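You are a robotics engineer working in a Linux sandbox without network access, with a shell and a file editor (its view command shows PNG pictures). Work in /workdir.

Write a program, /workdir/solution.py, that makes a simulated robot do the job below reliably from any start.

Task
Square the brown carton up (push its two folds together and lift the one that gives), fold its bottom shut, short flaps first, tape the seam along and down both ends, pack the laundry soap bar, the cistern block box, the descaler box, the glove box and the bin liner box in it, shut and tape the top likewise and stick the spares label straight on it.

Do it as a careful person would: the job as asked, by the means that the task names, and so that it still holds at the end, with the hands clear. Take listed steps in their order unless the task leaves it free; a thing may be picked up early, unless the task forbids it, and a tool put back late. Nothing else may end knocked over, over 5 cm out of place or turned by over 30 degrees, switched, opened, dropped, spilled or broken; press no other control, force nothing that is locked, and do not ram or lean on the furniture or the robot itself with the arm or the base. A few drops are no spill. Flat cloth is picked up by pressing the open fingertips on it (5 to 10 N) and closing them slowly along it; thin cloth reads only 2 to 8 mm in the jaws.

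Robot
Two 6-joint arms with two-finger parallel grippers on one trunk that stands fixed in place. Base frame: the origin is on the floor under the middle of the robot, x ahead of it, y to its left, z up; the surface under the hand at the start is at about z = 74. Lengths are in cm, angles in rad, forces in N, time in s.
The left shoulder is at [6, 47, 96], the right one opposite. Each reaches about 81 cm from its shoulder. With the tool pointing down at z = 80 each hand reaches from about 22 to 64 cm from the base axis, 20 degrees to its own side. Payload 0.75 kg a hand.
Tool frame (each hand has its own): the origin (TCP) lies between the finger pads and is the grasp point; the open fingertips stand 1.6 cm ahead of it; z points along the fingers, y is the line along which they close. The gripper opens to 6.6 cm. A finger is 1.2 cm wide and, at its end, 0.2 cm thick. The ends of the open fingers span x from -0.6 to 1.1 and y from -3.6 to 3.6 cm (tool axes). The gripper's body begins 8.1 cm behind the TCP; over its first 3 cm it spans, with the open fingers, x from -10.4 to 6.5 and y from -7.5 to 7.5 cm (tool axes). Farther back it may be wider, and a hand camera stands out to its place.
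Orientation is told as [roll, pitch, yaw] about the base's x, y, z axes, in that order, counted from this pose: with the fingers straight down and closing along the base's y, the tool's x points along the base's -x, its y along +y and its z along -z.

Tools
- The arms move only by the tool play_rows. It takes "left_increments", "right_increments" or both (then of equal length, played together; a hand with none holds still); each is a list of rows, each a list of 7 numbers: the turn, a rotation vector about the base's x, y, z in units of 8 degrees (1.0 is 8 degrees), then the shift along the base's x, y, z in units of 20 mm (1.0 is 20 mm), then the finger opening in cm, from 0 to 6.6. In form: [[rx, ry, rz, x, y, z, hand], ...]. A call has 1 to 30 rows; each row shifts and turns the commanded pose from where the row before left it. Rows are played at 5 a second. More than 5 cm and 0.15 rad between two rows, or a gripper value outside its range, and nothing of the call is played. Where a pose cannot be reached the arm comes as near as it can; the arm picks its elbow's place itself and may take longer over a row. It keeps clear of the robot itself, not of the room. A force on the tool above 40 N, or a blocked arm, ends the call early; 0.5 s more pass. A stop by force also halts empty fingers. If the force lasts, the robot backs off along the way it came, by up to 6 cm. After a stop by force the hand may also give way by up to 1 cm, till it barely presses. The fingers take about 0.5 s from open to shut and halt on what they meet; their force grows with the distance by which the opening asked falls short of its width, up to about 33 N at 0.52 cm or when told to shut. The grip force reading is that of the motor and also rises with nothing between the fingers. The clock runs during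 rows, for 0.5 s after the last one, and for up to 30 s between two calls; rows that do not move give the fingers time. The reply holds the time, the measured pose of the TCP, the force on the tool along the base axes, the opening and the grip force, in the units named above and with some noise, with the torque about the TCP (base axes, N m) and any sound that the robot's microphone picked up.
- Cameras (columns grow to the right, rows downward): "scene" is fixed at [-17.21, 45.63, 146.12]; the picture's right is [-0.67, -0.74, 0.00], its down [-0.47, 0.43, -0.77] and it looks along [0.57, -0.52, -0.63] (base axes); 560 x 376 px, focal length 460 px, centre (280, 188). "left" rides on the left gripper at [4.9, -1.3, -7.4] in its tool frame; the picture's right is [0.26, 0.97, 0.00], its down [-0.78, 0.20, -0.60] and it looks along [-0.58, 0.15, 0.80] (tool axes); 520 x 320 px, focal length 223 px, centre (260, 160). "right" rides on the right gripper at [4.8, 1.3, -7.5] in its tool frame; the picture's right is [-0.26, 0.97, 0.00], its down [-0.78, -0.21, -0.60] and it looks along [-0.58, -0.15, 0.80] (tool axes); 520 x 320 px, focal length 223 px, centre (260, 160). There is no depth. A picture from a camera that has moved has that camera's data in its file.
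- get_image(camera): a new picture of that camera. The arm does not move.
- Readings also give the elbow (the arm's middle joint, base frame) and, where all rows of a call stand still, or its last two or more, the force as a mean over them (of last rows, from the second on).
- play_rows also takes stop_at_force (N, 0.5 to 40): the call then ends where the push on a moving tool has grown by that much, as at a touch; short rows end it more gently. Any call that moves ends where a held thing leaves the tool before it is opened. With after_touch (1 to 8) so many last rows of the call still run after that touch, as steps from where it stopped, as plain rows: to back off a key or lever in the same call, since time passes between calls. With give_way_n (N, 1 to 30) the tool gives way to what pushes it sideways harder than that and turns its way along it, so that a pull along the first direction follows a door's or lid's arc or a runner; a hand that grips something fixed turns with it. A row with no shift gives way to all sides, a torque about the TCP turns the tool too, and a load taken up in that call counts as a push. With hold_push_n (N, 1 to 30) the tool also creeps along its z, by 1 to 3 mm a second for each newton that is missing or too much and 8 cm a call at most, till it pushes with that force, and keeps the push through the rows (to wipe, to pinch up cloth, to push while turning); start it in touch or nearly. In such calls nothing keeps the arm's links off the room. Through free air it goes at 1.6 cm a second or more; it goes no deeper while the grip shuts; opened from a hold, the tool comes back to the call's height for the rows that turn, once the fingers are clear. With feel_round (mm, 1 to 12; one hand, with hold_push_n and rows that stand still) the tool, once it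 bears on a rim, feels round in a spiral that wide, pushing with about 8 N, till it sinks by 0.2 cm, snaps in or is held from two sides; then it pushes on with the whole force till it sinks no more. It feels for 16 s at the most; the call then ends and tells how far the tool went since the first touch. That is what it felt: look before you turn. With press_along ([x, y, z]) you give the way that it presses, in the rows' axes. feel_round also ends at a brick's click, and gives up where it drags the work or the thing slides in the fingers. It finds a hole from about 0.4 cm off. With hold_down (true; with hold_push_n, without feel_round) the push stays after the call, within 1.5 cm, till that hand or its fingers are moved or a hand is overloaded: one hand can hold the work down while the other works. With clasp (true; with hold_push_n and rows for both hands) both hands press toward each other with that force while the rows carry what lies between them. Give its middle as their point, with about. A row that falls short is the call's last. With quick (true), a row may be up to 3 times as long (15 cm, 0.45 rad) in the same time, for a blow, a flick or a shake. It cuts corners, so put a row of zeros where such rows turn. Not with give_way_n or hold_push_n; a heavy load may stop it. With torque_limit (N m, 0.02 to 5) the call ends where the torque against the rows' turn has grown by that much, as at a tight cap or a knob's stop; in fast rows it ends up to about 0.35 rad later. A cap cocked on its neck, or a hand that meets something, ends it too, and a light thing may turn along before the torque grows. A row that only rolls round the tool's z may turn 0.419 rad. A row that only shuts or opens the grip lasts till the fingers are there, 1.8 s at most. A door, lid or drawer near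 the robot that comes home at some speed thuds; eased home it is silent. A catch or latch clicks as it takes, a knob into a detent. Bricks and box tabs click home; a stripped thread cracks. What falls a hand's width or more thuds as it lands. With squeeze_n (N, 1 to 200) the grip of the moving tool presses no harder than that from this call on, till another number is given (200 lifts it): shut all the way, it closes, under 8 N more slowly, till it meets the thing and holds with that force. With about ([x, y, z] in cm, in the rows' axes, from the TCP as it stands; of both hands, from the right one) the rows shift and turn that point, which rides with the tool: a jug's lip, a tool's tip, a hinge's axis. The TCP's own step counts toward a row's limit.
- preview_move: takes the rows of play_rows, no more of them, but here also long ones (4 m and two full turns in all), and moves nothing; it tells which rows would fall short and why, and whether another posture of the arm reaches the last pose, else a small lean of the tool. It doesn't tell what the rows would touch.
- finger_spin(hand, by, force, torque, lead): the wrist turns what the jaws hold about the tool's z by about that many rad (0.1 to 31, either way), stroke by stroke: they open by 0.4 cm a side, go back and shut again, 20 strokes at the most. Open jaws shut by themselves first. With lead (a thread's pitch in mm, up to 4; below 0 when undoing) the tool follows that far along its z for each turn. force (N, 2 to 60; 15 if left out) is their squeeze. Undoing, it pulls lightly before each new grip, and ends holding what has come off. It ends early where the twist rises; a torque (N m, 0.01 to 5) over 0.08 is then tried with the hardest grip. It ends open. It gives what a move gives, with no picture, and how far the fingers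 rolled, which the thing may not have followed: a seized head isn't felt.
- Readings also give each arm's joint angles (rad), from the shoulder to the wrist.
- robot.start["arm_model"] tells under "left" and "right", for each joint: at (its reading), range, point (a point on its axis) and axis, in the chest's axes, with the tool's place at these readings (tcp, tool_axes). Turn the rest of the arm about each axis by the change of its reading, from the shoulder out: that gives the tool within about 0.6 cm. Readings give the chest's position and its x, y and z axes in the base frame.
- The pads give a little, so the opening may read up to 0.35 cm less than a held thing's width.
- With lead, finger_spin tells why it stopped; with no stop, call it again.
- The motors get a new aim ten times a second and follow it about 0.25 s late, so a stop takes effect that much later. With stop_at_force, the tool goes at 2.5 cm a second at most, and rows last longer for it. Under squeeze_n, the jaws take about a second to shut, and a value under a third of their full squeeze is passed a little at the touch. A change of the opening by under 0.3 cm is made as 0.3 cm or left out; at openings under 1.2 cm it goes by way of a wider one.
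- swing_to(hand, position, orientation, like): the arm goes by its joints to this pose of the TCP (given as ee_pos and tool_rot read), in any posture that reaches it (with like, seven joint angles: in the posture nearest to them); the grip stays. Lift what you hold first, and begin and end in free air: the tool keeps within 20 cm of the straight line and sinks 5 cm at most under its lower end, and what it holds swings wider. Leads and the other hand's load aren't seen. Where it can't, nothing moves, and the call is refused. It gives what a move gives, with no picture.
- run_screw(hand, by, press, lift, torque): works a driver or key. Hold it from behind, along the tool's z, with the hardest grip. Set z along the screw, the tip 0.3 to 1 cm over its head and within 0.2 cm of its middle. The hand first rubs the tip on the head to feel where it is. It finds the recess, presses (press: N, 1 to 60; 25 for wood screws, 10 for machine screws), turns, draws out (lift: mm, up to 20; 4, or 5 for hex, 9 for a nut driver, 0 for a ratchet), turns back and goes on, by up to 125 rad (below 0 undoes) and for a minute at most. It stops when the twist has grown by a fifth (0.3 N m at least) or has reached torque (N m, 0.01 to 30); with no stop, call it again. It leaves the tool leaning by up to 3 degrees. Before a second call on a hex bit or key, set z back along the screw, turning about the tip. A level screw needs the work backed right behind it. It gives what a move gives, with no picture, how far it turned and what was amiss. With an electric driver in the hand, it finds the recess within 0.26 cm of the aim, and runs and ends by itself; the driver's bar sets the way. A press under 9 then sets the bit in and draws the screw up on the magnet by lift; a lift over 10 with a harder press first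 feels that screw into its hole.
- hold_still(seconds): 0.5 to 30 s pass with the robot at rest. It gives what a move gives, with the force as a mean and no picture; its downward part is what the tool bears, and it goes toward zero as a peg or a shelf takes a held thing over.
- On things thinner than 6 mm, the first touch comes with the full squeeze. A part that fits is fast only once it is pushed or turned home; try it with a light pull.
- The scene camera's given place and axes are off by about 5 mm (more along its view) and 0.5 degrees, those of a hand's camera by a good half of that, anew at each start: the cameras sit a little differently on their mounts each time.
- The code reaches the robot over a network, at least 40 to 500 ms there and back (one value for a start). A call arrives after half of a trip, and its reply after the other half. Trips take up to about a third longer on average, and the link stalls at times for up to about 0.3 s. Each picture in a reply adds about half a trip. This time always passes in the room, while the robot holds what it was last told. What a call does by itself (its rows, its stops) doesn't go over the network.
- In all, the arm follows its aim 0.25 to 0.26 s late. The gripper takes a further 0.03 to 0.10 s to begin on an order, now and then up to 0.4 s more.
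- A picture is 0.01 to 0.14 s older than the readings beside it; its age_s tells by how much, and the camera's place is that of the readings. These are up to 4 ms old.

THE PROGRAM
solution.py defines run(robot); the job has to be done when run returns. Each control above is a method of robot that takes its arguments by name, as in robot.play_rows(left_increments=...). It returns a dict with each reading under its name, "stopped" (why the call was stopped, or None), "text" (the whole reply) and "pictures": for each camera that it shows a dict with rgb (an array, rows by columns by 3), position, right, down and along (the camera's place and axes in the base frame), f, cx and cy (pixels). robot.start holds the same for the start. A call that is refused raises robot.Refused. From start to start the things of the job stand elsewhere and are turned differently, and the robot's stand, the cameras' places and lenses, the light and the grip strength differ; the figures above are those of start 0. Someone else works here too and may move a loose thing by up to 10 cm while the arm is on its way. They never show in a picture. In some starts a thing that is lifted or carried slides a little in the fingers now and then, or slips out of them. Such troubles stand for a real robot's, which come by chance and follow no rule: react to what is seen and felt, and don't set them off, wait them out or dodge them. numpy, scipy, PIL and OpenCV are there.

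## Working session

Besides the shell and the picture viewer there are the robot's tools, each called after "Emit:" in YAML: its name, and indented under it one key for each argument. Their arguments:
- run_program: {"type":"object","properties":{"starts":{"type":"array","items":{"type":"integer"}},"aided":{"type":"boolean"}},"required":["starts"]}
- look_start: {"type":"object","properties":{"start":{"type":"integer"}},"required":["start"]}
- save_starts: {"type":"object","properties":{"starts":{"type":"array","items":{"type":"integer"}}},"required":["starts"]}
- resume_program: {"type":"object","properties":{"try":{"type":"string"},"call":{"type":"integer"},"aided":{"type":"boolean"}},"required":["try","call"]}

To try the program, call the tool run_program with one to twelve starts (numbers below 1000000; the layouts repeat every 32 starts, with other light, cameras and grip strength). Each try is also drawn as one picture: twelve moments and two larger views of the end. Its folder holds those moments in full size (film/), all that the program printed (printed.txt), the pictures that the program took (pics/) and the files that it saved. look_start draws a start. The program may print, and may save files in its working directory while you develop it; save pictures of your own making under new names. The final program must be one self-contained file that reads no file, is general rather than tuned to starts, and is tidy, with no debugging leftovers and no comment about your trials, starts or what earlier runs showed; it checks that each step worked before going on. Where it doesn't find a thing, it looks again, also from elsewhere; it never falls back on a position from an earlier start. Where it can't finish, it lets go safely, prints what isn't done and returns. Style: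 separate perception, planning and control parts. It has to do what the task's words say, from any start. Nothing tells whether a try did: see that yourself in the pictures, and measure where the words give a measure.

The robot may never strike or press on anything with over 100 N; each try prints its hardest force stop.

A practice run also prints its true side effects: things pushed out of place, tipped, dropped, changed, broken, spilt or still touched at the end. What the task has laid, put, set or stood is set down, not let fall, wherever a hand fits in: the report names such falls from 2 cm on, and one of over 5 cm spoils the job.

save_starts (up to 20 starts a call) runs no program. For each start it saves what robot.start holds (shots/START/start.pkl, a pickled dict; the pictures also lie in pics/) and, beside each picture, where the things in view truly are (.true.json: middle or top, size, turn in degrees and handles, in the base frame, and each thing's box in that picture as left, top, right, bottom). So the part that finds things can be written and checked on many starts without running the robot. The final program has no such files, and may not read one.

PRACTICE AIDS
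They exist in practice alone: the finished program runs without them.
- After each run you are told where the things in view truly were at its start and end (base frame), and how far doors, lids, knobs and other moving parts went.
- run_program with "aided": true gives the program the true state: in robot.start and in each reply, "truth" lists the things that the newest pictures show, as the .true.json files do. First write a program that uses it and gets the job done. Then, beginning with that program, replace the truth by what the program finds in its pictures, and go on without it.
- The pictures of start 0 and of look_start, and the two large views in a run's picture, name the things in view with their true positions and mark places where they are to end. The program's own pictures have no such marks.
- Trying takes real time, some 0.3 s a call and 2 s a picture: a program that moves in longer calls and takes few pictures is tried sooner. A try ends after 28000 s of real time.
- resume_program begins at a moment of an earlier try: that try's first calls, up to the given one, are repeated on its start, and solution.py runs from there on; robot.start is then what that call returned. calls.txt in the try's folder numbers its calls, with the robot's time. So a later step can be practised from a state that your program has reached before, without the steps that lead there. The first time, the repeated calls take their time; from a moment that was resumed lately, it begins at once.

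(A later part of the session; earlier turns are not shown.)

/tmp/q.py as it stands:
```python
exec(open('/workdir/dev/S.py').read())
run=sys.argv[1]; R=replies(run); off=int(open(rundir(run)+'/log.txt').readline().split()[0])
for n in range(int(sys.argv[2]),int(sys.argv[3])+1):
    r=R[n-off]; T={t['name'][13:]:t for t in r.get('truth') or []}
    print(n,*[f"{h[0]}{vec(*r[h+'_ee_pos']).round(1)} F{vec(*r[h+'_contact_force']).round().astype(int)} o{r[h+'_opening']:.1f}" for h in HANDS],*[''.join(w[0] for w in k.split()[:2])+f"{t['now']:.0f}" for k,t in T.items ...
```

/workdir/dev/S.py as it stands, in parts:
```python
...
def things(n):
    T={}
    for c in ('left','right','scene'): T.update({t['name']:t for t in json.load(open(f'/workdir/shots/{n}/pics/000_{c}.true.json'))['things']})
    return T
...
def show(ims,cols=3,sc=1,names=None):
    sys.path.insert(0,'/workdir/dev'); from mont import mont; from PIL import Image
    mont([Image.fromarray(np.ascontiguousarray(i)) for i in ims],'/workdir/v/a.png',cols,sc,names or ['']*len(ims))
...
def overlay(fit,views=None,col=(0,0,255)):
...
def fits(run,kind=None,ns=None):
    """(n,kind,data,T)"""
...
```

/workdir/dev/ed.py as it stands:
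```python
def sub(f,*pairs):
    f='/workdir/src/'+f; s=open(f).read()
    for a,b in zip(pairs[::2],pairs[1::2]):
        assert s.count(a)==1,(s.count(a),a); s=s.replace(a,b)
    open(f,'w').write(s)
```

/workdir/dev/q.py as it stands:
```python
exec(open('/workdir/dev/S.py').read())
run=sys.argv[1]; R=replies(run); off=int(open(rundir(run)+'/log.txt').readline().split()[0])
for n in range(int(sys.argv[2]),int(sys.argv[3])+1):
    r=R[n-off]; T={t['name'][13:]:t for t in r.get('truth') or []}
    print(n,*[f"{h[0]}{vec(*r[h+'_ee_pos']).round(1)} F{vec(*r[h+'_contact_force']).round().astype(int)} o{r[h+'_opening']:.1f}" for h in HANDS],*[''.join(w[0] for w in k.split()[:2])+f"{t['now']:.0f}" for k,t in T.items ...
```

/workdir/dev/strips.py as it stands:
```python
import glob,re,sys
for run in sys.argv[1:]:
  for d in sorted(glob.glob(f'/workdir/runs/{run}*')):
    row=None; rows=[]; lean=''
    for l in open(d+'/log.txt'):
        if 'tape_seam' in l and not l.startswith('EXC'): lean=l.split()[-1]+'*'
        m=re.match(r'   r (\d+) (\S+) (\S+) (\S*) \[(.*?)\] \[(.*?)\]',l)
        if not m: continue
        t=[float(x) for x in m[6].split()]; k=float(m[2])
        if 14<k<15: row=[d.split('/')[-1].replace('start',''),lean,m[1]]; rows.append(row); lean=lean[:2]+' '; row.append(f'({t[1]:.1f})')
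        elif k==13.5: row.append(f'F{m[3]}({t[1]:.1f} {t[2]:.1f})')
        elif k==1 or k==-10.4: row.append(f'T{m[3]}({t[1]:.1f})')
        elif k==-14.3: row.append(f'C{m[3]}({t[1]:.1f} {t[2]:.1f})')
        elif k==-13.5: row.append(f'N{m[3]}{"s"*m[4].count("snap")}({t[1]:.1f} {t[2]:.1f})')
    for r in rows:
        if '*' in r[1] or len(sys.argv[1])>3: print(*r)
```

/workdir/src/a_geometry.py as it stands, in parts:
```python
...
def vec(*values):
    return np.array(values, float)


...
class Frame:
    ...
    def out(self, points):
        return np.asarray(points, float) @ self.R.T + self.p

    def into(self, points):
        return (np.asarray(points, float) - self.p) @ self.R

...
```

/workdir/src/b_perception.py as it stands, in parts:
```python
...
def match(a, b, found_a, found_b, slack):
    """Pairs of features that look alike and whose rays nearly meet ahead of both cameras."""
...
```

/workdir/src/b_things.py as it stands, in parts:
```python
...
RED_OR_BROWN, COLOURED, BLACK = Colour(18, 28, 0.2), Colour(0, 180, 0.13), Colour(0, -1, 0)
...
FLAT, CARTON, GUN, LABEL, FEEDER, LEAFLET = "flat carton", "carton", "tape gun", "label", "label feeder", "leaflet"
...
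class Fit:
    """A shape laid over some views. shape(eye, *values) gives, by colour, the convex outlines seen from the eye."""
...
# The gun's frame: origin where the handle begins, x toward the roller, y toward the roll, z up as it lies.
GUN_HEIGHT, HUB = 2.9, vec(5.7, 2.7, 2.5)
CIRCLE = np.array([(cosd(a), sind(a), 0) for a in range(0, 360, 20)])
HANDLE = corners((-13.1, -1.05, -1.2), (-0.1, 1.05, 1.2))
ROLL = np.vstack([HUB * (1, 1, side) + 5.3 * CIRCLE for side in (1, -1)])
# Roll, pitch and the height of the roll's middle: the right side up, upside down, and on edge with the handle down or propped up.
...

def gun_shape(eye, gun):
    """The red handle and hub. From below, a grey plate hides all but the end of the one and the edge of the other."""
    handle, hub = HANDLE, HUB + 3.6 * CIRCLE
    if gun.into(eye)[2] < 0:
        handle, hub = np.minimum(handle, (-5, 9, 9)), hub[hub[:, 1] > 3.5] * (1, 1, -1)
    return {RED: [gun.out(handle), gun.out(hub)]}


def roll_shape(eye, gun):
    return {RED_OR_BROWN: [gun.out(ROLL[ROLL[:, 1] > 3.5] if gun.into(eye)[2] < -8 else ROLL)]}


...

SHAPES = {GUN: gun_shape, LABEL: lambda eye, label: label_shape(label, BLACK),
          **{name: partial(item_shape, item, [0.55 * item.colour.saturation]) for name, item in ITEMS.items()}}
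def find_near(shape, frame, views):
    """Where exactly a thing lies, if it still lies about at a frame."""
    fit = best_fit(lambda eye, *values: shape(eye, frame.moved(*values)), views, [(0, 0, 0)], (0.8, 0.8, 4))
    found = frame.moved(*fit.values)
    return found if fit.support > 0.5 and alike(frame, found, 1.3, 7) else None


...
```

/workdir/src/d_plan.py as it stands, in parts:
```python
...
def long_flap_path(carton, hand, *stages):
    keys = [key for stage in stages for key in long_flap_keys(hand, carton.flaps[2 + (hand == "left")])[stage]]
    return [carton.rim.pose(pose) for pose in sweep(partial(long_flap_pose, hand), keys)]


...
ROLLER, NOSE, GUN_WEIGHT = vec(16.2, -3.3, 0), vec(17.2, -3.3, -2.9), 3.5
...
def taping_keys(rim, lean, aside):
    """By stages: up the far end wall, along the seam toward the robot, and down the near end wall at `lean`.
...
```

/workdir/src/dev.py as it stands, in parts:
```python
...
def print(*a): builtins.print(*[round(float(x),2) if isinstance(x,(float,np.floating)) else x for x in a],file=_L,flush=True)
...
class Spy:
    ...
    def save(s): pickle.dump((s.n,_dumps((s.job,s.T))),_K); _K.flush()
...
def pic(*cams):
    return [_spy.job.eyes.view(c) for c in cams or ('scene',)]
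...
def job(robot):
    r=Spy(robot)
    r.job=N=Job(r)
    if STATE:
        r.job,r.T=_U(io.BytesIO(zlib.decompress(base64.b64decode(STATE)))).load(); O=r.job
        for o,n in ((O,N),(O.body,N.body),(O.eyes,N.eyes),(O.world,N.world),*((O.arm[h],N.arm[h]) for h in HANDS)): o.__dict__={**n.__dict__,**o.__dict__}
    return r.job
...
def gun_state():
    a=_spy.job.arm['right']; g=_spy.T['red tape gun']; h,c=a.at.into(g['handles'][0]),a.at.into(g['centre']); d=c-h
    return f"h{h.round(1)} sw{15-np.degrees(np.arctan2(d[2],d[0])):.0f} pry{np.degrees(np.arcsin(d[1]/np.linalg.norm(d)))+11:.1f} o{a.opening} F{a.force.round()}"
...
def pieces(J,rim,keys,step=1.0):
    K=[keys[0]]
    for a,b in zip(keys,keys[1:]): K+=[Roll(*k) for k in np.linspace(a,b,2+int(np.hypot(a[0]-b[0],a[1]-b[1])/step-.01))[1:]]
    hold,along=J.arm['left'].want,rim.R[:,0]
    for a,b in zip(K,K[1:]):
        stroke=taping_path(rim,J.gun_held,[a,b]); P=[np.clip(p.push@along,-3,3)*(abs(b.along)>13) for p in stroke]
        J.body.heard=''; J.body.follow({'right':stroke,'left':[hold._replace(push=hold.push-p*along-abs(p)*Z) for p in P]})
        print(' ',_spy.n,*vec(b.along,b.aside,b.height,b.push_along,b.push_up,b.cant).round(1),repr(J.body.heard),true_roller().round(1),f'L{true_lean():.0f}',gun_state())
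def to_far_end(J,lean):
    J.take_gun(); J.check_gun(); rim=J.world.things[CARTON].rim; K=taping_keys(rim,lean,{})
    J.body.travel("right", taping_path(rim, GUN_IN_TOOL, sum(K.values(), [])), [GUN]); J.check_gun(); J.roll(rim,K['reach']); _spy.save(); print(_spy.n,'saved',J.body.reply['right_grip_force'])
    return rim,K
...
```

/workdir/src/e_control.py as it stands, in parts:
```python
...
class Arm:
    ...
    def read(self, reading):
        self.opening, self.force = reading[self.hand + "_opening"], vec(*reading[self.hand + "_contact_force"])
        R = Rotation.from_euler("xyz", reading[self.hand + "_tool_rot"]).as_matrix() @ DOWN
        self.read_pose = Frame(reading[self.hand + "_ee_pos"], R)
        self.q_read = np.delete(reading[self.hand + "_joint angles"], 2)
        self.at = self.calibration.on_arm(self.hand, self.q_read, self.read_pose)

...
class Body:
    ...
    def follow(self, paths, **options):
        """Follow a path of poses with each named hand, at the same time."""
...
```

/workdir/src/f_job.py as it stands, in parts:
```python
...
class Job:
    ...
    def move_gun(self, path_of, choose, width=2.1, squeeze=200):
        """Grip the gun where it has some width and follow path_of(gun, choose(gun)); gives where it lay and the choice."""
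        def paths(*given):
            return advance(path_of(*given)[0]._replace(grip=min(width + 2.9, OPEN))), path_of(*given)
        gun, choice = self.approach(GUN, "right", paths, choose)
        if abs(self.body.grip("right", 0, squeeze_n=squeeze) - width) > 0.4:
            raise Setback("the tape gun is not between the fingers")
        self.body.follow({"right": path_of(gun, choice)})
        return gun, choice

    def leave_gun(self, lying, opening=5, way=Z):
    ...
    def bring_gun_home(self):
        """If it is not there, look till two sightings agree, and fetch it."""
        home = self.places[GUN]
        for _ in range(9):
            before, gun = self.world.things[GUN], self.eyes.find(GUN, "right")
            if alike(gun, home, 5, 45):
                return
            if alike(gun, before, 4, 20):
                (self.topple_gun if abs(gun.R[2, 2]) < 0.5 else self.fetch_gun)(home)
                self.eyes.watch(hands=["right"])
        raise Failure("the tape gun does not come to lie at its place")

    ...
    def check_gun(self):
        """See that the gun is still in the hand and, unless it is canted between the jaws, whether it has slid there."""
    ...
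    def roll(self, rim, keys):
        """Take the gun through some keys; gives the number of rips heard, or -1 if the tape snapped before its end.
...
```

```bash
cd /workdir && export OMP_NUM_THREADS=1 && cat > /tmp/a.py <<'E'
exec(open('/workdir/dev/S.py').read())
ims=[]
def sh(eye,g): return {**gun_shape(eye,g),**roll_shape(eye,g)}
for n,k,(V,o,fr),T in fits('154_start111','near',(253,)):
    f=Fit(lambda eye:sh(eye,fr),V,()); ims+=overlay(f); print(f.support)
    g=find_near(sh,fr,V); print(g and (g.out(-7.25*X)-T['red tape gun']['handles'][0],g.yaw,T['red tape gun']['yaw']))
    if g: ims+=overlay(Fit(lambda eye:sh(eye,g),V,()))
for n,k,(V,o),T in fits('155_start52','tape gun'):
    print(n,T['red tape gun']['tilt'],o.R[2]); 
show(ims,2,1)
E
python3 /tmp/a.py
```

```text
0.9129971934578535
(array([-0.33, -0.98, -0.4 ]), np.float64(-171.47231276519966), -169.0)
602 0 [ 0.36 -0.93  0.  ]
607 0 [0. 0. 1.]
612 0 [0. 0. 1.]
636 0 [0. 0. 1.]
```

View /workdir/v/a.png

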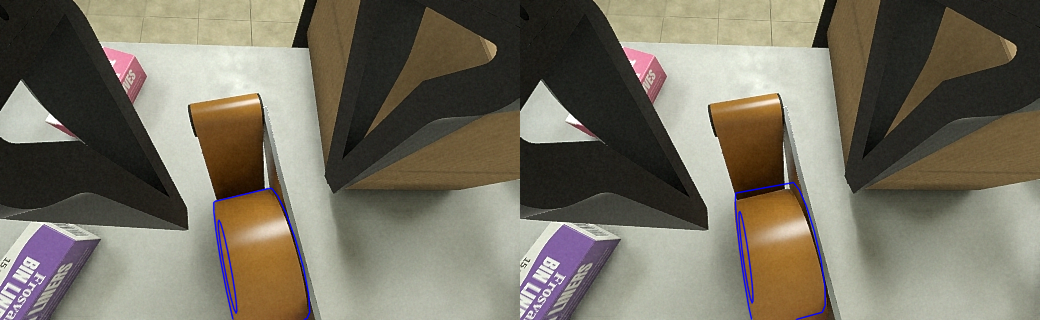

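```bash
cd /workdir && export OMP_NUM_THREADS=1 && grep -n "ROLLER" src/[a-f]*_*.py | head -3 | cut -c1-200; grep -n "^GUN_\|^NOSE" src/d_plan.py | cut -c1-200
```

```text
src/d_plan.py:278:ROLLER, NOSE, GUN_WEIGHT = vec(16.2, -3.3, 0), vec(17.2, -3.3, -2.9), 3.5
src/d_plan.py:370:    gun = Frame(vec(k.along, k.aside, k.height) - R @ ROLLER, R)
src/d_plan.py:413:    upright_held = Frame(held.out(ROLLER) - GUN_IN_TOOL.R @ ROLLER, GUN_IN_TOOL.R)
279:GUN_BODY = np.vstack([block.surface() for block in World.BULK[GUN]])
280:GUN_GRASP = Pose(vec(-1.7, 0, -0.5), tool_axes(rot(Y, -15) @ -Z, X), 0.0)
281:GUN_IN_TOOL = Frame(*GUN_GRASP[:2]).inverse
```

```bash
cd /workdir && export OMP_NUM_THREADS=1 && PYTHONPATH=dev python3 - <<'E'
from ed import sub
sub('d_plan.py','ROLLER, NOSE, GUN_WEIGHT = vec(16.2, -3.3, 0), vec(17.2, -3.3, -2.9), 3.5','NOSE, GUN_WEIGHT = vec(17.2, -3.3, -2.9), 3.5')
sub('b_things.py','GUN_HEIGHT, HUB = 2.9, vec(5.7, 2.7, 2.5)','GUN_HEIGHT, HUB, ROLLER = 2.9, vec(5.7, 2.7, 2.5), vec(16.2, -3.3, 0)',
'ROLL = np.vstack([HUB * (1, 1, side) + 5.3 * CIRCLE for side in (1, -1)])','ROLL, TAPE_END = (np.vstack([(*middle[:2], z) + radius * CIRCLE for z in (2.5, -2.5)]) for middle, radius in ((HUB, 5.3), (ROLLER, 1.2)))',
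'''def gun_shape(eye, gun):
    """The red''','''def on_edge(gun):
    return abs(gun.R[2, 2]) < 0.5


def gun_shape(eye, gun):
    """The red''',
'''    return {RED_OR_BROWN: [gun.out(ROLL[ROLL[:, 1] > 3.5] if gun.into(eye)[2] < -8 else ROLL)]}
''','''    parts = [ROLL[ROLL[:, 1] > 3.5]] if gun.into(eye)[2] < -8 else [ROLL, TAPE_END]
    return {RED_OR_BROWN: [gun.out(part) for part in parts]}


def resting_gun_shape(eye, gun):
    return gun_shape(eye, gun) | (roll_shape(eye, gun) if on_edge(gun) else {})
''','SHAPES = {GUN: gun_shape,','SHAPES = {GUN: resting_gun_shape,')
sub('f_job.py','if abs(gun.R[2, 2]) < 0.5 else','if on_edge(gun) else')
E
python3 /tmp/a.py | head -2; dev/home 151_start111 235
```

```text
0.9176129689090766
(array([ 0.34, -0.22, -0.4 ]), np.float64(-168.597119623999), -169.0)
```

Emit:
resume_program:
  try: "151_start111"
  call: 235
  aided: true

```text
start 111: the program ran to its end; ended at 702 s after 38 calls; force stops 0; side effects: sp carton back bottom is still touched; sp carton front bottom is still touched; picture: runs/156_start111/film.png
truly, at the start (base frame, cm): brown carton middle [41.7, -5.9, 74.2], turned -65.0 degrees; laundry soap bar middle [40.5, 34.4, 75.7], turned -8.0 degrees; brown carton inside top [37.5, -7.9, 82.8], turned -65.0 degrees; cistern block box middle [43.8, 17.5, 75.5], turned 105.0 degrees; descaler box middle [33.1, 15.8, 75.8], turned -149.0 degrees; glove box middle [34.5, -40.7, 75.9], turned -17.0 degrees; bin liner box middle [56.4, -38.0, 76.0], turned 28.0 degrees; spares label middle [57.6, 14.2, 81.5], turned -80.0 degrees; brown carton front bottom flap middle [33.0, -10.0, 74.2], turned to 0.0 degrees (shut 90.0, open 0.0); brown carton left bottom flap middle [31.9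, -6.7, 74.9], turned to 0.0 degrees (shut 90.0, open 0.0); brown carton back bottom flap middle [40.3, -25.4, 75.2], turned to 0.0 degrees (shut 90.0, open 0.0); brown carton left wall middle [40.2, -2.8, 74.9], turned to 2.0 degrees (shut 90.0, open 0.0); brown carton back wall middle [49.0, -21.3, 75.2], turned to 178.0 degrees (shut 90.0, open 0.0); brown carton left top flap middle [48.6, 1.2, 74.9], turned to 0.0 degrees (shut 90.0, open 0.0); brown carton front top flap middle [50.4, -1.8, 74.2], turned to 0.0 degrees (shut 90.0, open 0.0); brown carton back top flap middle [57.7, -17.2, 75.2], turned to 0.0 degrees (shut 90.0, open 0.0)
truly, at the end (base frame, cm): laundry soap bar middle [40.5, 34.4, 75.7], turned -8.0 degrees; brown carton inside top [34.3, -5.6, 92.6], turned 180.0 degrees; glove box middle [34.5, -40.7, 75.9], turned -17.0 degrees; bin liner box middle [54.6, -43.5, 76.0], turned -26.0 degrees; spares label middle [57.6, 14.2, 81.5], turned -80.0 degrees; brown carton right bottom flap middle [26.1, -5.8, 92.8], turned to 89.7 degrees (shut 90.0, open 0.0); brown carton back bottom flap middle [33.7, -10.0, 93.3], turned to 89.1 degrees (shut 90.0, open 0.0); brown carton front bottom flap middle [34.4, -1.3, 93.3], turned to 88.6 degrees (shut 90.0, open 0.0); brown carton back wall middle [33.7, -14.3, 87.9], turned to 92.3 degrees (shut 90.0, open 0.0); brown carton left bottom flap middle [41.9, -5.5, 92.8], turned to 89.7 degrees (shut 90.0, open 0.0); red tape gun middle [45.2, -55.1, 76.9], turned -13.0 degrees; label feeder middle [60.2, 14.6, 77.7], turned -80.0 degrees
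truly, parts that move: brown carton front bottom flap turns from 90 (shut) to 0 (open) degrees: 0 at the start, 0 to 88.8 on the way, 88.6 at the end; brown carton left bottom flap turns from 90 (shut) to 0 (open) degrees: 0 at the start, 0 to 89.7 on the way, 89.7 at the end; brown carton back bottom flap turns from 90 (shut) to 0 (open) degrees: 0 at the start, 0 to 89.4 on the way, 89.1 at the end; brown carton left wall turns from 90 (shut) to 0 (open) degrees: 2 at the start, 2 to 87.7 on the way, 87.7 at the end; brown carton back wall turns from 90 (shut) to 0 (open) degrees: 178 at the start, 92.3 to 178 on the way, 92.3 at the end; brown carton left top flap turns from 90 (shut) to 0 (open) degrees: 0 at the start, 0 to 0 on the way, 0 at the end; brown carton front top flap turns from 90 (shut) to 0 (open) degrees: 0 at the start, 0 to 0 on the way, 0 at the end; brown carton back top flap turns from 90 (shut) to 0 (open) degrees: 0 at the start, 0 to 1.2 on the way, 1.2 at the end
```

```bash
cd /workdir && dev/l 300
```

```text
/workdir/runs/156_start111 273 702.3 s get_image
   f 245 tape gu (58.1 -22.8 -168) e(0.2 -0.2 1)
   f 250 tape gu (58.1 -22.9 -168) e(0.2 -0.3 1)
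250 topple_gun
   g 253 tape gu e(0.2 -0.3 1) -> e(0.3 -0.2 1)
   g 256 tape gu e(0.3 -0.2 1) -> e(0.3 -0.2 1)
   c 268 3 (34.3 -5.5 0) sh-3 [90 90 89 90] e[ 0.3  0.1 -0.2] y180.0 bb89 fb89 lb90 rb90 lw88
DONE {'name': 'red tape gun', 'centre': [45.2, -55.1, 76.9], 'size': [30.7, 12.5, 5.8], 'yaw': -13.0, 'tilt': 0, 'foot_top_z': [74.0, 79.8], 'handles': [[35.7, -54.7, 76.9]], 'n': 273} (42.0 -57.5 -10)
```

```bash
cd /workdir && PYTHONPATH=dev python3 - <<'E'
from ed import sub
sub('f_job.py','''        self.body.follow({"right": path_of(gun, choice)})
        return gun, choice''','''        self.body.follow({"right": path_of(gun, choice)})
        self.put_back["right"] = partial(self.body.follow, {"right": path_of(gun, choice)[::-1]})
        return gun, choice''')
E
sed -n '1,/STEP 2/p' runs/151_start107/log.txt | cut -c1-220; python3 dev/q.py 151_start107 84 96 | cut -c1-200
```

```text
0 STEP 0
   edge 20.8 lea(70.0 -11.5 0) fla(33.5 -11.3 -89)e(-0.1 -0.3 1) tap(33.7 -51.5 2)e(-0.1 -0.0 -0) lab(42.1 22.8 0)e(0.1 -0.2 0)
52 STEP 1
52 square_up
   f 58 flat ca (33.4 -11.8 -89) e(-0.2 -0.8 1)
58 park bin lin
   f 77 flat ca (33.4 -11.6 -89) e(-0.2 -0.6 1)
   w 91 2 a40.91 h2.0 0.01 0.03
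   w 92 22 a40.19 h21.8 -0.13 -0.07
  ! 93 ['stopped in row 14 (left hand): the force on the tool passed its limit at 40 N (the readings are from after the stop); the commanded pose is now the measured one']
Trying again: a move ended early (stopped in row 14 (left hand): the force on the tool passed its limit at 40 N (the readings are from after the stop); the commanded pose is now the measured one).
  ! 97 ['heard: thud']
99 square_up
   f 105 flat ca (33.9 -12.5 -87) e(0.3 -1.4 2)
   w 119 2 a40.64 h5.7 -0.01 0.02
   w 120 22 a39.62 h26.5 -0.04 0.03
   w 122 58 a37.28 h39.2 -1.04 -0.02
   c 135 5 (38.0 -16.0 91) sh-3 [0 0 0 0] e[-0.  -0.3  0.1] y-89.0 lw88
135 STEP 2
84 l[32.9  7.8 76.7] F[ 0 -1  5] o6.6 r[ 34.1 -30.8  77.2] F[0 1 3] o6.6 lw2 [35.8, -49.6, 76.9]
85 l[32.9  7.8 76.7] F[-1  2 11] o6.6 r[ 34.1 -30.8  77.2] F[0 0 3] o6.6 lw2 [35.8, -49.6, 76.9]
86 l[32.9  7.8 76.7] F[-1  1  9] o6.6 r[ 34.1 -30.8  77. ] F[ 0 -1  3] o6.6 lw2 [35.8, -49.6, 76.9]
87 l[32.9  7.8 76.7] F[-1  1 10] o6.6 r[ 34.1 -30.8  76.8] F[0 0 4] o6.6 lw2 [35.8, -49.6, 76.9]
88 l[32.9  7.8 76.7] F[ 0  1 10] o6.6 r[ 34.1 -30.7  76.7] F[ 0 -2  7] o6.6 lw2 [35.8, -49.6, 76.9]
89 l[33.   7.8 76.7] F[0 2 9] o6.6 r[ 34.1 -30.7  76.7] F[-1 -1 11] o6.5 lw2 [35.8, -49.6, 76.9]
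90 l[32.9  7.8 76.8] F[-3  3  3] o6.6 r[ 34.  -30.9  77.5] F[ 2  1 -6] o6.6 lw2 [35.8, -49.6, 76.9]
91 l[32.9  6.4 76.9] F[-4 10  3] o6.6 r[ 34.2 -29.4  77.7] F[-1 -5  3] o6.6 lw2 [35.8, -49.6, 76.9]
92 l[32.7  6.9 77.2] F[ 7  0 -4] o6.6 r[ 34.  -27.9  83.2] F[ 0 -8 -4] o6.6 lw22 [44.6, 23.0, 77.7]
93 l[32.6  6.3 77.6] F[0 1 0] o6.6 r[ 34.2 -27.8  86.1] F[ 3 -2  2] o6.6 lw30 [44.6, 23.0, 77.7]
94 l[32.6  6.2 77.9] F[ 3  1 -8] o5.6 r[ 34.3 -28.   86.1] F[ 3 -2  2] o6.6 lw34 [44.6, 23.0, 77.7]
95 l[33.   7.9 85.4] F[ 5 -4 -5] o5.5 r[ 34.2 -27.9  86.1] F[ 3 -1  2] o6.6 lw27 [44.6, 23.0, 77.7]
96 l[33.3  8.1 85.4] F[ 4 -4 -6] o5.5 r[ 33.9 -27.4  86.2] F[ 7 -1 -3] o5.5 lw35 [44.6, 23.0, 77.7]
```

```bash
cd /workdir && sed -n '/STEP 16/,/STEP 17/p' runs/151_start101/log.txt | cut -c1-170 | awk '!/ r [0-9]+ (1[0-9]|[0-9])[. ]/ || NR<22' | head -70; sed -n '/^def taping_keys/,/^def label_/p' src/d_plan.py
```

```text
558 STEP 16
558 shut_and_tape top 66
558 shut_long_flaps
   c 576 3 (39.7 -6.7 -2) sh2 [90 90  4 89] e[-0.7  0.1 -0. ] y-1.0 bb90 fb90 lb90 rb90 ft87 lt90 rt90 lw88
   c 592 3 (39.6 -6.7 -1) sh1 [90 90 88 88] e[-0.8  0.1 -0. ] y-1.0 bb90 fb90 lb90 rb90 bt89 ft88 lt90 rt90 lw88
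592 tape_seam 66
592 take_gun
592 settle_gun
   f 597 tape gu (47.4 -47.7 23) e(-0.9 0.1 0)
   g 600 tape gu e(-0.9 0.1 0) -> e(-0.8 0.0 -0)
   g 603 tape gu e(-0.8 0.0 -0) -> e(-0.8 0.0 -1)
   r 617 14.5 0  [14.2 -0.1 -4.5] [13.9 -0.2 -4.5] 0.5
   r 618 13.5 2  [13.7 -0.8  0.4] [13.5  0.2 -0.2] 0.2
   r 622 1 4  [1.  0.2 1.4] [ 0.3 -0.4  1.5] 0.3
   r 625 -10.4 6  [-10.7  -0.    1.5] [-11.4   0.    1.5] 0.2
   r 629 -14.3 0  [-14.5   0.   -0.4] [-14.9  -0.3  -0.8] 0.2
   r 632 -13.5 0 snapsnap [-11.7   0.1  -1. ] [-14.1  -0.7  -4.9] 0.2
   r 638 16 -1 snap [16.2 -0.5  4.3] [14.2  0.   4. ] 0.4
   r 640 14.5 0  [14.2 -0.  -4.5] [13.5  0.6 -4.8] 0.6
   r 641 13.5 3  [13.5 -0.8  0.3] [13.6  0.5 -0.6] 0.2
   h 643 (array([1.7, 0. , 0.7]), -6)
   r 647 -10.4 6  [-10.7   0.1   1.5] [-11.3   1.1   1.7] 0.3
   r 651 -14.3 0  [-14.4  -0.   -0.6] [-14.8   0.6  -0.6] 0.0
   h 653 (array([1.8, 0. , 0.5]), 3)
   r 654 -13.5 0  [-11.5  -0.8  -1. ] [-14.4   1.7  -5.2] 0.4
   h 667 (array([2.7, 0. , 1. ]), -8)
   h 672 (array([3.5, 0. , 1.2]), -9)
   r 676 -10.4 6  [-10.8  -0.1   1.4] [-11.4   1.    1.8] 0.3
   r 680 -14.3 0  [-14.4   0.1  -0.2] [-15.3   0.7  -0.4] 0.2
   h 682 (array([3.6, 0. , 1.3]), -7)
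   r 683 -13.5 0  [-11.5   1.   -0.6] [-14.5   0.9  -5.2] 0.3
Trying again: the tape gun has slid in the fingers.
690 lay_gun
   h 698 (array([2.7, 0. , 2.1]), -31)
   c 712 3 (39.8 -6.6 -1) sh2 [90 90 88 88] e[-0.6  0.2 -0. ] y-1.0 bb90 fb90 lb90 rb90 bt90 ft90 lt90 rt90 lw88
712 tape_seam 66
712 take_gun
712 settle_gun
   f 717 tape gu (49.0 -47.5 21) e(-0.9 0.1 -1)
   g 720 tape gu e(-0.9 0.1 -1) -> e(-0.8 -0.0 -1)
   g 723 tape gu e(-0.8 -0.0 -1) -> e(-0.8 -0.1 -1)
   r 744 -10.4 6  [-10.4  -0.    1.6] [-10.8   0.4   1.6] 0.1
   r 748 -14.3 0  [-14.3   0.1  -0.5] [-14.5   0.3  -0.7] 0.1
   h 750 (array([0.8, 0. , 0.8]), -1)
   r 751 -13.5 0 snapsnap [-11.4   0.1  -1.1] [-13.9   0.   -5.2] 0.5
   h 762 (array([1.6, 0. , 0.8]), -7)
   r 766 -10.4 5  [-10.5  -0.    1.5] [-10.9  -0.1   1.6] 0.2
   r 770 -14.3 0  [-14.3  -0.1  -0.7] [-14.5  -0.7  -1. ] 0.2
   h 772 (array([1.7, 0. , 0.4]), 5)
   r 773 -13.5 0 snap [-11.3  -0.8  -0.7] [-14.    1.4  -5.3] 0.5
   h 786 (array([2.7, 0. , 1.1]), -8)
   h 791 (array([3.3, 0. , 1.1]), -9)
   r 795 -10.4 6  [-10.7  -0.1   1.6] [-11.2   0.9   1.8] 0.2
   r 799 -14.3 0  [-14.4   0.2  -0.2] [-14.8   1.   -0.3] 0.2
   h 801 (array([3.4, 0. , 1.3]), -6)
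   r 802 -13.5 0  [-11.6   0.9  -0.7] [-14.7   1.3  -5.6] 0.3
Trying again: the tape gun has slid in the fingers.
809 lay_gun
   h 817 (array([2.8, 0. , 1.3]), -20)
   c 831 3 (39.8 -6.7 -1) sh2 [90 90 87 87] e[-0.6  0.2 -0. ] y-1.0 bb90 fb90 lb90 rb90 bt89 ft90 lt90 rt90 lw88
831 tape_seam 66
831 take_gun
831 settle_gun
   f 836 tape gu (50.7 -47.3 21) e(-0.9 0.1 0)
836 fetch_gun
   g 838 tape gu e(-0.9 0.1 0) -> e(-0.9 0.1 -0)
   g 841 tape gu e(-0.9 0.1 -0) -> e(-1.0 0.1 -0)
   c 854 3 (39.8 -6.6 -0) sh2 [90 90 87 87] e[-0.6  0.2 -0. ] y-1.0 bb90 fb90 lb90 rb90 bt89 ft90 lt90 rt90 lw88
   f 859 tape gu (44.7 -45.8 -6) e(-0.9 0.1 -0)
   g 861 tape gu e(-0.9 0.1 -0) -> e(-1.0 0.1 -0)
def taping_keys(rim, lean, aside):
    """By stages: up the far end wall, along the seam toward the robot, and down the near end wall at `lean`.

    A push on an end wall cants the gun between the jaws before it bears, so the hand turns ahead by as much.
    The roller clears each corner unloaded, because it would climb back over the edge under the push.
    The gun is twisted a little against the carton: at the far end so that the arm is not stretched, and at the
    near end so that the wall's push goes through the pads and does not swivel it.
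    """
    end, top = 13.5, 1.6
    cant, low = (np.interp(lean, (66, 78), values) for values in ((11, 5), (-4.2, -4.8)))
    stages = {
        "reach": [(16, 4.5, 14), (15.3, -4, 8), (14.5, -4, 7)],
        "far end": [(end, -4, 7), (end, -4, 7, -3, 0, -12, -0.3), (end, -2.5, 7, -3, 1, -12, -0.6),
                    (end, 0.2, 7, -3, 1, -12, -0.8), (end, 0.4, 7, 0, 1, 0, -0.8)],
        "far half": [(end, 2.5, 7, 0, 3), (11, 3, 4, -1, 2), (10.8, top, 3, -1, -5), (11.7, top, 4, 0, -7),
                     (11.2, top, 3, -1, -8), (6, top, -8, -1, -8), (1, top, -8, -1, -8)],
        "near half": [(-3, top, 8, -1, -9), (-10.4, top, 11, -1, -9)],
        "corner": [(-10.8, top, 25, 0, -2), (-11.5, top, lean, 0, -1), (-14.3, 1.2, lean), (-14.3, -0.4, lean)],
        "near end": [(-end, -0.4, lean, 0, -0.5), (-end, -0.4, lean, 3, -0.5, 0, 0.3),
                     (-end, -0.9, lean, 4.3, -0.5, 0.6 * cant, 0.5), (-end, low, lean, 4.3, -1, cant, 0.7),
                     (-end, low + 0.3, lean, 0, 0, cant, 0.3)],
        "cut": [(-16.5, -3.5, lean, 0, 0, cant), (-18, 9, lean, 0, 0, cant)]}

    def fitted(key, stage):
        twist = np.interp(key.along, (-10.8, 1, 12), (5.5, 0, min(0, -3 - rim.yaw)))
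        return key._replace(aside=key.aside + aside.get(stage, 0), twist=twist)
    return chained({stage: [fitted(Roll(*key), stage) for key in keys] for stage, keys in stages.items()})


def taping_return(keys, stage):
    """From the end of a stage back over the carton to the beginning."""
    last = keys[stage][-1]
    passed = [key for key in (*keys["corner"][2:0:-1], keys["near half"][1], keys["reach"][0]) if key.along > last.along]
    return [key._replace(height=max(3.5, key.height), twist=1.5 * key.twist, push_along=0, push_up=0,
                         cant=last.cant * (key.lean > 20)) for key in (last, *passed)]


def taping_path(rim, held, keys):
    """A gun that has swivelled between the pads is left to hang as it does: the hand only shifts to make up for it."""
    upright_held = Frame(held.out(ROLLER) - GUN_IN_TOOL.R @ ROLLER, GUN_IN_TOOL.R)
    return [rim.pose(pose) for pose in sweep(partial(roller_pose, upright_held), keys, 0.4, 0.05)]


# ======================================================================
# Planning: the label
# ======================================================================

LABEL_BITE = 1.3


def label_place(rim):
```

```bash
cd /workdir && cat > dev/near.py <<'E'
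import glob,re,numpy as np,sys
rows=[]
for d in sorted(glob.glob('runs/1[0-9][0-9]_*')):
    if int(d[5:8])<int(sys.argv[1]): continue
    try: L=open(d+'/log.txt').read().split('\n')
    except: continue
    lean=0;k=0;cur={}
    for l in L:
        if m:=re.match(r'\d+ tape_seam (\d+)',l): lean=int(m[1]);k=0
        if m:=re.match(r'\s+r (\d+) (\S+) (\S+) (\w*) \[(.*?)\] \[(.*?)\]',l):
            a=float(m[2]); b=np.array(m[5].split(),float); t=np.array(m[6].split(),float); cur[a]=(int(m[3]),b,t,m[4])
            if a==14.5: k+=1
            if a==-13.5 and -10.4 in cur: rows.append((d[5:],int(m[1]),lean,k,cur[a][0],cur[a][3],(cur[-10.4][2]-cur[-10.4][1])[0].round(1),cur[-14.3][2],t,cur.get(14.5,(0,0,[0]))[2][0]))
for lean in (66,78):
    R=[r for r in rows if r[2]==lean and r[3]==1]
    ok=[r for r in R if r[4]>0]; print(lean,len(R),len(ok),'ok: dx',np.percentile([r[6] for r in ok],(0,10,50,90,100)).round(1),'corner x',np.percentile([r[7][0] for r in ok],(0,10,50,90,100)).round(1),'end x',np.percentile([r[8][0] for r in ok],(0,10,50,90,100)).round(1),'end y',np.percentile([r[8][1] for r in ok],(0,10,50,90,100)).round(1))
    for r in R:
        if r[4]<=0: print('  ',*r)
E
python3 dev/near.py 138; python3 dev/strips.py 151 2>/dev/null | cut -c1-200 | head -14
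```

```text
66 42 36 ok: dx [-0.7 -0.5 -0.3 -0.1  0. ] corner x [-14.7 -14.7 -14.3 -14.  -13.7] end x [-14.  -13.9 -13.8 -13.7 -13.6] end y [-1.8 -1.  -0.2  0.9  1.3]
   138_start52 658 66 1 0 snapsnap -0.2 [-13.6   1.9   0.2] [-14.   -0.2  -7.3] 14.2
   140_start52 771 66 1 0 snap -0.2 [-14.    0.4   0.9] [-13.7  -1.7  -4. ] 14.2
   145_start68 672 66 1 0 snap -0.1 [-14.2   0.6  -0.3] [-13.8   0.5  -3.6] 14.2
   148_start81 691 66 1 0 snapsnap -0.4 [-13.8   0.4  -1. ] [-14.   -0.2  -5.4] 13.7
   151_start101 632 66 1 0 snapsnap -0.7 [-14.9  -0.3  -0.8] [-14.1  -0.7  -4.9] 13.9
   151_start101 751 66 1 0 snapsnap -0.4 [-14.5   0.3  -0.7] [-13.9   0.   -5.2] 14.0
78 43 43 ok: dx [-0.7 -0.4 -0.3 -0.   0. ] corner x [-15.  -14.7 -14.3 -14.  -13.7] end x [-14.4 -14.1 -13.9 -13.6 -13.3] end y [-1.2 -0.8  0.2  1.2  2. ]
151_100 78* 278 (-0.0) F3(-0.5 -0.3) T5(-0.3) T5(-0.2) C0(-1.0 -0.5) N2(0.3 -5.5)
151_100 66* 658 (0.6) F3(0.7 -0.4) T4(0.1) T6(0.0) C0(-0.0 -0.3) N2(-0.2 -4.1)
151_101 78* 253 (-0.3) F3(-0.4 -0.8) T4(-0.5) T4(-0.8) C0(-1.5 -0.9) N2(0.4 -5.3)
151_101 66* 617 (-0.2) F2(0.2 -0.2) T4(-0.4) T6(0.0) C0(-0.3 -0.8) N0ss(-0.7 -4.9)
151_101 66* 737 (-0.2) F2(-0.2 -0.2) T4(0.1) T6(0.4) C0(0.3 -0.7) N0ss(0.0 -5.2)
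151_101 66* 888 (0.2) F2(0.4 0.1) T-1(1.9)
151_101 66* 1029 (-0.5) F2(0.1 -0.4) T4(-0.9) T6(-0.7) C0(-1.1 -1.0) N1s(0.9 -4.9)
151_102 78* 248 (0.2) F3(0.4 -0.4) T4(0.0) T6(0.2) C0(-0.3 -0.6) N3(1.1 -4.3)
151_102 66* 611 (0.4) F3(0.8 -0.5) T4(0.7) T6(0.9) C0(0.5 -0.5) N2(1.3 -3.8)
151_103 78* 264 (-0.2) F3(0.1 -0.4) T4(-0.2) T5(0.5) C0(-0.1 -1.1) N1(1.6 -4.0)
151_103 66* 642 (0.6) F3(0.7 -0.4) T4(0.5) T6(0.8) C0(0.2 -0.6) N3(-0.7 -4.0)
151_104 78* 280 (-0.8) F3(-0.8 -0.2) T4(-0.5) T6(0.3) C0(-0.3 -0.8) N2(0.5 -4.2)
151_104 66* 646 (0.4) F3(0.6 -0.3) T4(-0.3) T6(-0.1) C0(-0.1 -0.5) N3(-1.3 -3.9)
151_105 78* 313 (-0.4) F3(0.1 -0.4) T4(0.3) T5(0.7) C0(-0.2 -0.9) N3(0.9 -4.4)
```

```bash
cd /workdir && grep -n "tape_seam" runs/148_start81/log.txt runs/145_start68/log.txt runs/138_start52/log.txt; dev/b 151_start101 592 <<'E'
def run(robot):
    J=job(robot); lean=66
    aside=long_flap_path(J.world.things[CARTON], "left", "aside")
    rim,K=to_far_end(J,lean)
    J.roll(rim,K['far end']); J.check_gun(); J.roll(rim,K['far half']); J.body.follow({'left':aside}); J.roll(rim,K['near half']); _spy.save(); print(_spy.n,'saved')
    pieces(J,rim,K['corner'],3); J.check_gun(); _spy.save(); print(_spy.n,'saved'); pieces(J,rim,K['near end'],0.8); pic('right','scene')
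E
```

```text
runs/148_start81/log.txt:32:232 tape_seam 78
runs/148_start81/log.txt:93:652 tape_seam 66
runs/148_start81/log.txt:116:733 tape_seam 66
runs/145_start68/log.txt:34:244 tape_seam 78
runs/145_start68/log.txt:88:633 tape_seam 66
runs/138_start52/log.txt:30:212 tape_seam 78
runs/138_start52/log.txt:88:625 tape_seam 66
runs/138_start52/log.txt:112:699 tape_seam 66
runs/138_start52/log.txt:134:768 tape_seam 66
runs/138_start52/log.txt:168:859 tape_seam 66
```

Emit:
resume_program:
  try: "151_start101"
  call: 592
  aided: true

```text
start 101: the program ran to its end; ended at 1655 s after 51 calls; force stops 0; side effects: sp carton front top is still touched; sp gun is still touched; picture: runs/157_start101/film.png
truly, at the start (base frame, cm): brown carton middle [39.0, 8.6, 74.2], turned -94.0 degrees; laundry soap bar middle [37.9, 29.2, 75.7], turned -54.0 degrees; brown carton inside top [34.3, 8.9, 82.8], turned -94.0 degrees; cistern block box middle [34.4, 43.8, 75.5], turned 100.0 degrees; descaler box middle [51.8, 50.2, 75.8], turned -159.0 degrees; glove box middle [36.4, -30.1, 75.9], turned -22.0 degrees; bin liner box middle [50.3, -24.5, 76.0], turned 33.0 degrees; spares label middle [54.0, 34.2, 81.5], turned -86.0 degrees; label feeder middle [56.6, 34.4, 77.7], turned -86.0 degrees; brown carton back bottom flap middle [28.3, -7.7, 75.2], turned to 0.0 degrees (shut 90.0, open 0.0); brown carton back wall middle [37.9, -8.4, 75.2], turned to 178.0 degrees (shut 90.0, open 0.0); brown carton front bottom flap middle [29.4, 9.2, 74.2], turned to 0.0 degrees (shut 90.0, open 0.0); brown carton left bottom flap middle [30.0, 12.7, 74.9], turned to 0.0 degrees (shut 90.0, open 0.0); brown carton left wall middle [39.2, 12.1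, 74.9], turned to 2.0 degrees (shut 90.0, open 0.0); brown carton back top flap middle [47.5, -9.0, 75.2], turned to 0.0 degrees (shut 90.0, open 0.0); brown carton left top flap middle [48.5, 11.5, 74.9], turned to 0.0 degrees (shut 90.0, open 0.0)
truly, at the end (base frame, cm): brown carton middle [40.2, 1.8, 79.5], turned -1.0 degrees; laundry soap bar middle [46.2, -12.4, 76.4], turned 1.0 degrees; cistern block box middle [34.3, -12.6, 76.2], turned -1.0 degrees; descaler box middle [46.6, -6.1, 76.5], turned 178.0 degrees; spares label middle [54.0, 34.2, 81.5], turned -86.0 degrees; brown carton front top flap middle [40.1, -2.5, 84.8], turned to 89.5 degrees (shut 90.0, open 0.0); red tape gun middle [15.8, -7.1, 93.5], turned 6.0 degrees; brown carton left top flap middle [32.6, -6.6, 84.4], turned to 89.8 degrees (shut 90.0, open 0.0); brown carton left wall middle [28.2, -6.8, 79.5], turned to 87.7 degrees (shut 90.0, open 0.0); brown carton back top flap middle [40.7, -11.2, 84.8], turned to 90.1 degrees (shut 90.0, open 0.0); brown carton back wall middle [40.7, -15.5, 79.5], turned to 92.3 degrees (shut 90.0, open 0.0); label feeder middle [56.6, 34.4, 77.7], turned -86.0 degrees; carton leaflet middle [78.0, -5.5, 87.3], turned -102.0 degrees
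truly, parts that move: brown carton back bottom flap turns from 90 (shut) to 0 (open) degrees: 0 at the start, -1.8 to 90.3 on the way, 90 at the end; brown carton back wall turns from 90 (shut) to 0 (open) degrees: 178 at the start, 45 to 178 on the way, 92.3 at the end; brown carton front bottom flap turns from 90 (shut) to 0 (open) degrees: 0 at the start, -0.1 to 90.3 on the way, 90 at the end; brown carton left bottom flap turns from 90 (shut) to 0 (open) degrees: 0 at the start, 0 to 131.3 on the way, 89.7 at the end; brown carton left wall turns from 90 (shut) to 0 (open) degrees: 2 at the start, 2 to 135 on the way, 87.7 at the end; brown carton back top flap turns from 90 (shut) to 0 (open) degrees: 0 at the start, -1.1 to 90.2 on the way, 90.1 at the end; brown carton left top flap turns from 90 (shut) to 0 (open) degrees: 0 at the start, -1.2 to 127.1 on the way, 89.8 at the end; brown carton front top flap turns from 90 (shut) to 0 (open) degrees: 0 at the start, -1.4 to 90.3 on the way, 89.5 at the end
```

```bash
cd /workdir && dev/l 300
```

```text
/workdir/runs/157_start101 643 1654.9 s get_image
592 take_gun
592 settle_gun
   f 597 tape gu (47.4 -47.8 23) e(-0.9 0.1 -0)
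   g 600 tape gu e(-0.9 0.1 -0) -> e(-0.9 0.1 -0)
   g 603 tape gu e(-0.9 0.1 -0) -> e(-0.9 0.1 -1)
   r 617 14.5 0  [14.2 -0.1 -4.5] [13.9 -0.3 -4.5] 0.5
617 saved 19.8
   r 618 13.5 2  [13.7 -0.9  0.3] [13.4 -0.1 -0.2] 0.2
   r 622 1 4  [1.  0.1 1.4] [ 0.3 -0.4  1.5] 0.3
   r 625 -10.4 6  [-10.5  -0.1   1.5] [-11.2   0.    1.5] 0.2
625 saved
  626 -10.8 0.0 1.6 0.0 -2.0 0.0 '' [-11.5   0.1   1.8] L24 h[-4.4 -0.4 -1.9] sw-2 pry0.8 o2.18 F[ 8.  6. -5.]
  628 -11.5 0.0 1.6 0.0 -1.0 0.0 '' [-11.9   0.2   2. ] L64 h[-4.1 -0.2 -2. ] sw-3 pry0.9 o2.18 F[1. 2. 2.]
  629 -14.3 0.0 1.2 0.0 0.0 0.0 '' [-14.3   0.1   2.1] L65 h[-4.  -0.1 -1.9] sw-3 pry0.5 o2.18 F[1. 2. 1.]
  630 -14.3 0.0 -0.4 0.0 0.0 0.0 '' [-14.4   0.1   0.7] L65 h[-4.1 -0.1 -2. ] sw-3 pry0.3 o2.18 F[-1.  2.  0.]
   h 632 (([0.7, 0. , 0.7]), 0)
632 saved
  633 -13.5 0.0 -0.4 0.0 -0.5 0.0 '' [-13.9   1.    0.2] L65 h[-4.  -0.1 -2. ] sw-3 pry0.2 o2.18 F[-1. -5. -6.]
  634 -13.5 0.3 -0.4 3.0 -0.5 0.0 '' [-13.4   1.1   0.5] L65 h[-4.1 -0.2 -1.9] sw-3 pry1.2 o2.18 F[-3. -6. -0.]
  635 -13.5 0.5 -0.9 4.3 -0.5 6.6 '' [-11.3   0.2   1.4] L71 h[-4.2 -0.2 -1.9] sw-1 pry3.3 o2.24 F[-1. -5. -0.]
  636 -13.5 0.5 -1.6 4.3 -0.6 7.5 '' [-11.    0.5   1.3] L72 h[-4.1 -0.3 -1.9] sw-2 pry3.5 o2.24 F[ 0. -5. -1.]
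  637 -13.5 0.6 -2.2 4.3 -0.7 8.4 '' [-10.7   0.5   1.4] L74 h[-4.2 -0.2 -1.9] sw-2 pry2.7 o2.24 F[-0. -4.  3.]
  638 -13.5 0.6 -2.9 4.3 -0.8 9.2 '' [-10.5   0.4   1.3] L76 h[-4.2 -0.2 -1.9] sw-1 pry1.8 o2.21 F[ 1. -3.  2.]
  639 -13.5 0.7 -3.5 4.3 -0.9 10.1 '' [-10.1   0.4   1.3] L78 h[-4.1  0.  -1.9] sw-1 pry0.4 o2.18 F[-0. -5.  3.]
  640 -13.5 0.7 -4.2 4.3 -1.0 11.0 '' [-10.    0.7   1.2] L79 h[-4.1  0.1 -1.8] sw-1 pry0.2 o2.18 F[-1. -4.  3.]
  641 -13.5 0.3 -3.9 0.0 0.0 11.0 '' [-11.6   1.    1.3] L78 h[-4.2  0.  -1.9] sw-1 pry0.0 o2.18 F[  1.   5. -10.]
```

```bash
cd /workdir && dev/b 157_start101 625 <<'E'
def run(robot):
    J=job(robot); lean=66
    rim=J.world.things[CARTON].rim; K=taping_keys(rim,lean,{})
    J.roll(rim,K['corner']); J.check_gun(); _spy.save(); print(_spy.n,'saved',gun_state()); pieces(J,rim,K['near end'][:-1],0.8); pic('right','scene','left')
E
```

```text
(no output)
```

Emit:
resume_program:
  try: "157_start101"
  call: 625
  aided: true

```text
start 101: the program ran to its end; ended at 1653 s after 17 calls; force stops 0; side effects: sp carton front top is still touched; sp gun is still touched; picture: runs/158_start101/film.png
truly, at the start (base frame, cm): brown carton middle [39.0, 8.6, 74.2], turned -94.0 degrees; laundry soap bar middle [37.9, 29.2, 75.7], turned -54.0 degrees; brown carton inside top [34.3, 8.9, 82.8], turned -94.0 degrees; cistern block box middle [34.4, 43.8, 75.5], turned 100.0 degrees; descaler box middle [51.8, 50.2, 75.8], turned -159.0 degrees; glove box middle [36.4, -30.1, 75.9], turned -22.0 degrees; bin liner box middle [50.3, -24.5, 76.0], turned 33.0 degrees; spares label middle [54.0, 34.2, 81.5], turned -86.0 degrees; label feeder middle [56.6, 34.4, 77.7], turned -86.0 degrees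; brown carton back bottom flap middle [28.3, -7.7, 75.2], turned to 0.0 degrees (shut 90.0, open 0.0); brown carton back wall middle [37.9, -8.4, 75.2], turned to 178.0 degrees (shut 90.0, open 0.0); brown carton front bottom flap middle [29.4, 9.2, 74.2], turned to 0.0 degrees (shut 90.0, open 0.0); brown carton left bottom flap middle [30.0, 12.7, 74.9], turned to 0.0 degrees (shut 90.0, open 0.0); brown carton left wall middle [39.2, 12.1, 74.9], turned to 2.0 degrees (shut 90.0, open 0.0); brown carton back top flap middle [47.5, -9.0, 75.2], turned to 0.0 degrees (shut 90.0, open 0.0); brown carton left top flap middle [48.5, 11.5, 74.9], turned to 0.0 degrees (shut 90.0, open 0.0)
truly, at the end (base frame, cm): brown carton middle [40.2, 1.8, 79.5], turned -1.0 degrees; spares label middle [54.0, 34.2, 81.5], turned -86.0 degrees; brown carton front top flap middle [40.2, -2.5, 84.8], turned to 89.5 degrees (shut 90.0, open 0.0); red tape gun middle [16.9, -7.9, 90.2], turned 2.0 degrees; brown carton left wall middle [28.2, -6.8, 79.5], turned to 87.7 degrees (shut 90.0, open 0.0); brown carton back top flap middle [40.7, -11.2, 84.8], turned to 90.1 degrees (shut 90.0, open 0.0); label feeder middle [56.6, 34.4, 77.7], turned -86.0 degrees; carton leaflet middle [78.0, -5.5, 87.3], turned -102.0 degrees
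truly, parts that move: brown carton back bottom flap turns from 90 (shut) to 0 (open) degrees: 0 at the start, 0 to 0 on the way, 0 at the end; brown carton back wall turns from 90 (shut) to 0 (open) degrees: 178 at the start, 92.3 to 178 on the way, 92.3 at the end; brown carton front bottom flap turns from 90 (shut) to 0 (open) degrees: 0 at the start, 0 to 0 on the way, 0 at the end; brown carton left bottom flap turns from 90 (shut) to 0 (open) degrees: 0 at the start, 0 to 0 on the way, 0 at the end; brown carton left wall turns from 90 (shut) to 0 (open) degrees: 2 at the start, 2 to 87.7 on the way, 87.7 at the end; brown carton back top flap turns from 90 (shut) to 0 (open) degrees: 0 at the start, 0 to 90.2 on the way, 90.1 at the end; brown carton left top flap turns from 90 (shut) to 0 (open) degrees: 0 at the start, 0 to 89.9 on the way, 89.8 at the end; brown carton front top flap turns from 90 (shut) to 0 (open) degrees: 88.3 at the start, 88.3 to 89.5 on the way, 89.5 at the end
```

```bash
cd /workdir && dev/l 300
```

```text
/workdir/runs/158_start101 642 1653.2 s get_image
   r 629 -14.3 0  [-14.3   0.   -0.3] [-14.5  -0.2  -0.4] 0.1
631 saved h[-4.  -0.1 -2. ] sw-3 pry0.2 o2.18 F[-1.  1. -0.]
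  632 -13.5 0.0 -0.4 0.0 -0.5 0.0 '' [-13.9   0.   -1.1] L64 h[-4.  -0.1 -1.9] sw-3 pry0.6 o2.18 F[-2. -5. -3.]
  633 -13.5 0.3 -0.4 3.0 -0.5 0.0 '' [-13.8   0.1  -1.7] L62 h[-4.  -0.3 -1.9] sw-3 pry3.0 o2.26 F[-2. -6.  1.]
  634 -13.5 0.5 -0.9 4.3 -0.5 6.6 '' [-13.9  -0.3  -2.5] L60 h[-3.9 -1.  -1.8] sw-1 pry11.0 o2.44 F[-2. -4.  2.]
  635 -13.5 0.5 -1.6 4.3 -0.6 7.5 '' [-13.8  -0.5  -3.2] L60 h[-3.8 -0.9 -1.8] sw-1 pry11.4 o2.47 F[-3. -5.  2.]
  636 -13.5 0.6 -2.2 4.3 -0.7 8.4 '' [-13.7  -0.5  -3.8] L61 h[-3.8 -1.  -1.7] sw-1 pry11.4 o2.47 F[-5. -5.  2.]
  637 -13.5 0.6 -2.9 4.3 -0.8 9.2 'snap, rip' [-13.7  -0.6  -4.4] L61 h[-3.8 -1.  -1.7] sw0 pry11.9 o2.47 F[-3. -5.  1.]
  638 -13.5 0.7 -3.5 4.3 -0.9 10.1 '' [-13.6  -0.8  -5. ] L61 h[-3.8 -1.1 -1.6] sw1 pry12.6 o2.52 F[-4. -5.  2.]
  639 -13.5 0.7 -4.2 4.3 -1.0 11.0 'snap, rip' [-13.6  -0.8  -5.7] L61 h[-3.8 -1.1 -1.7] sw1 pry13.2 o2.52 F[-4. -4.  2.]
```

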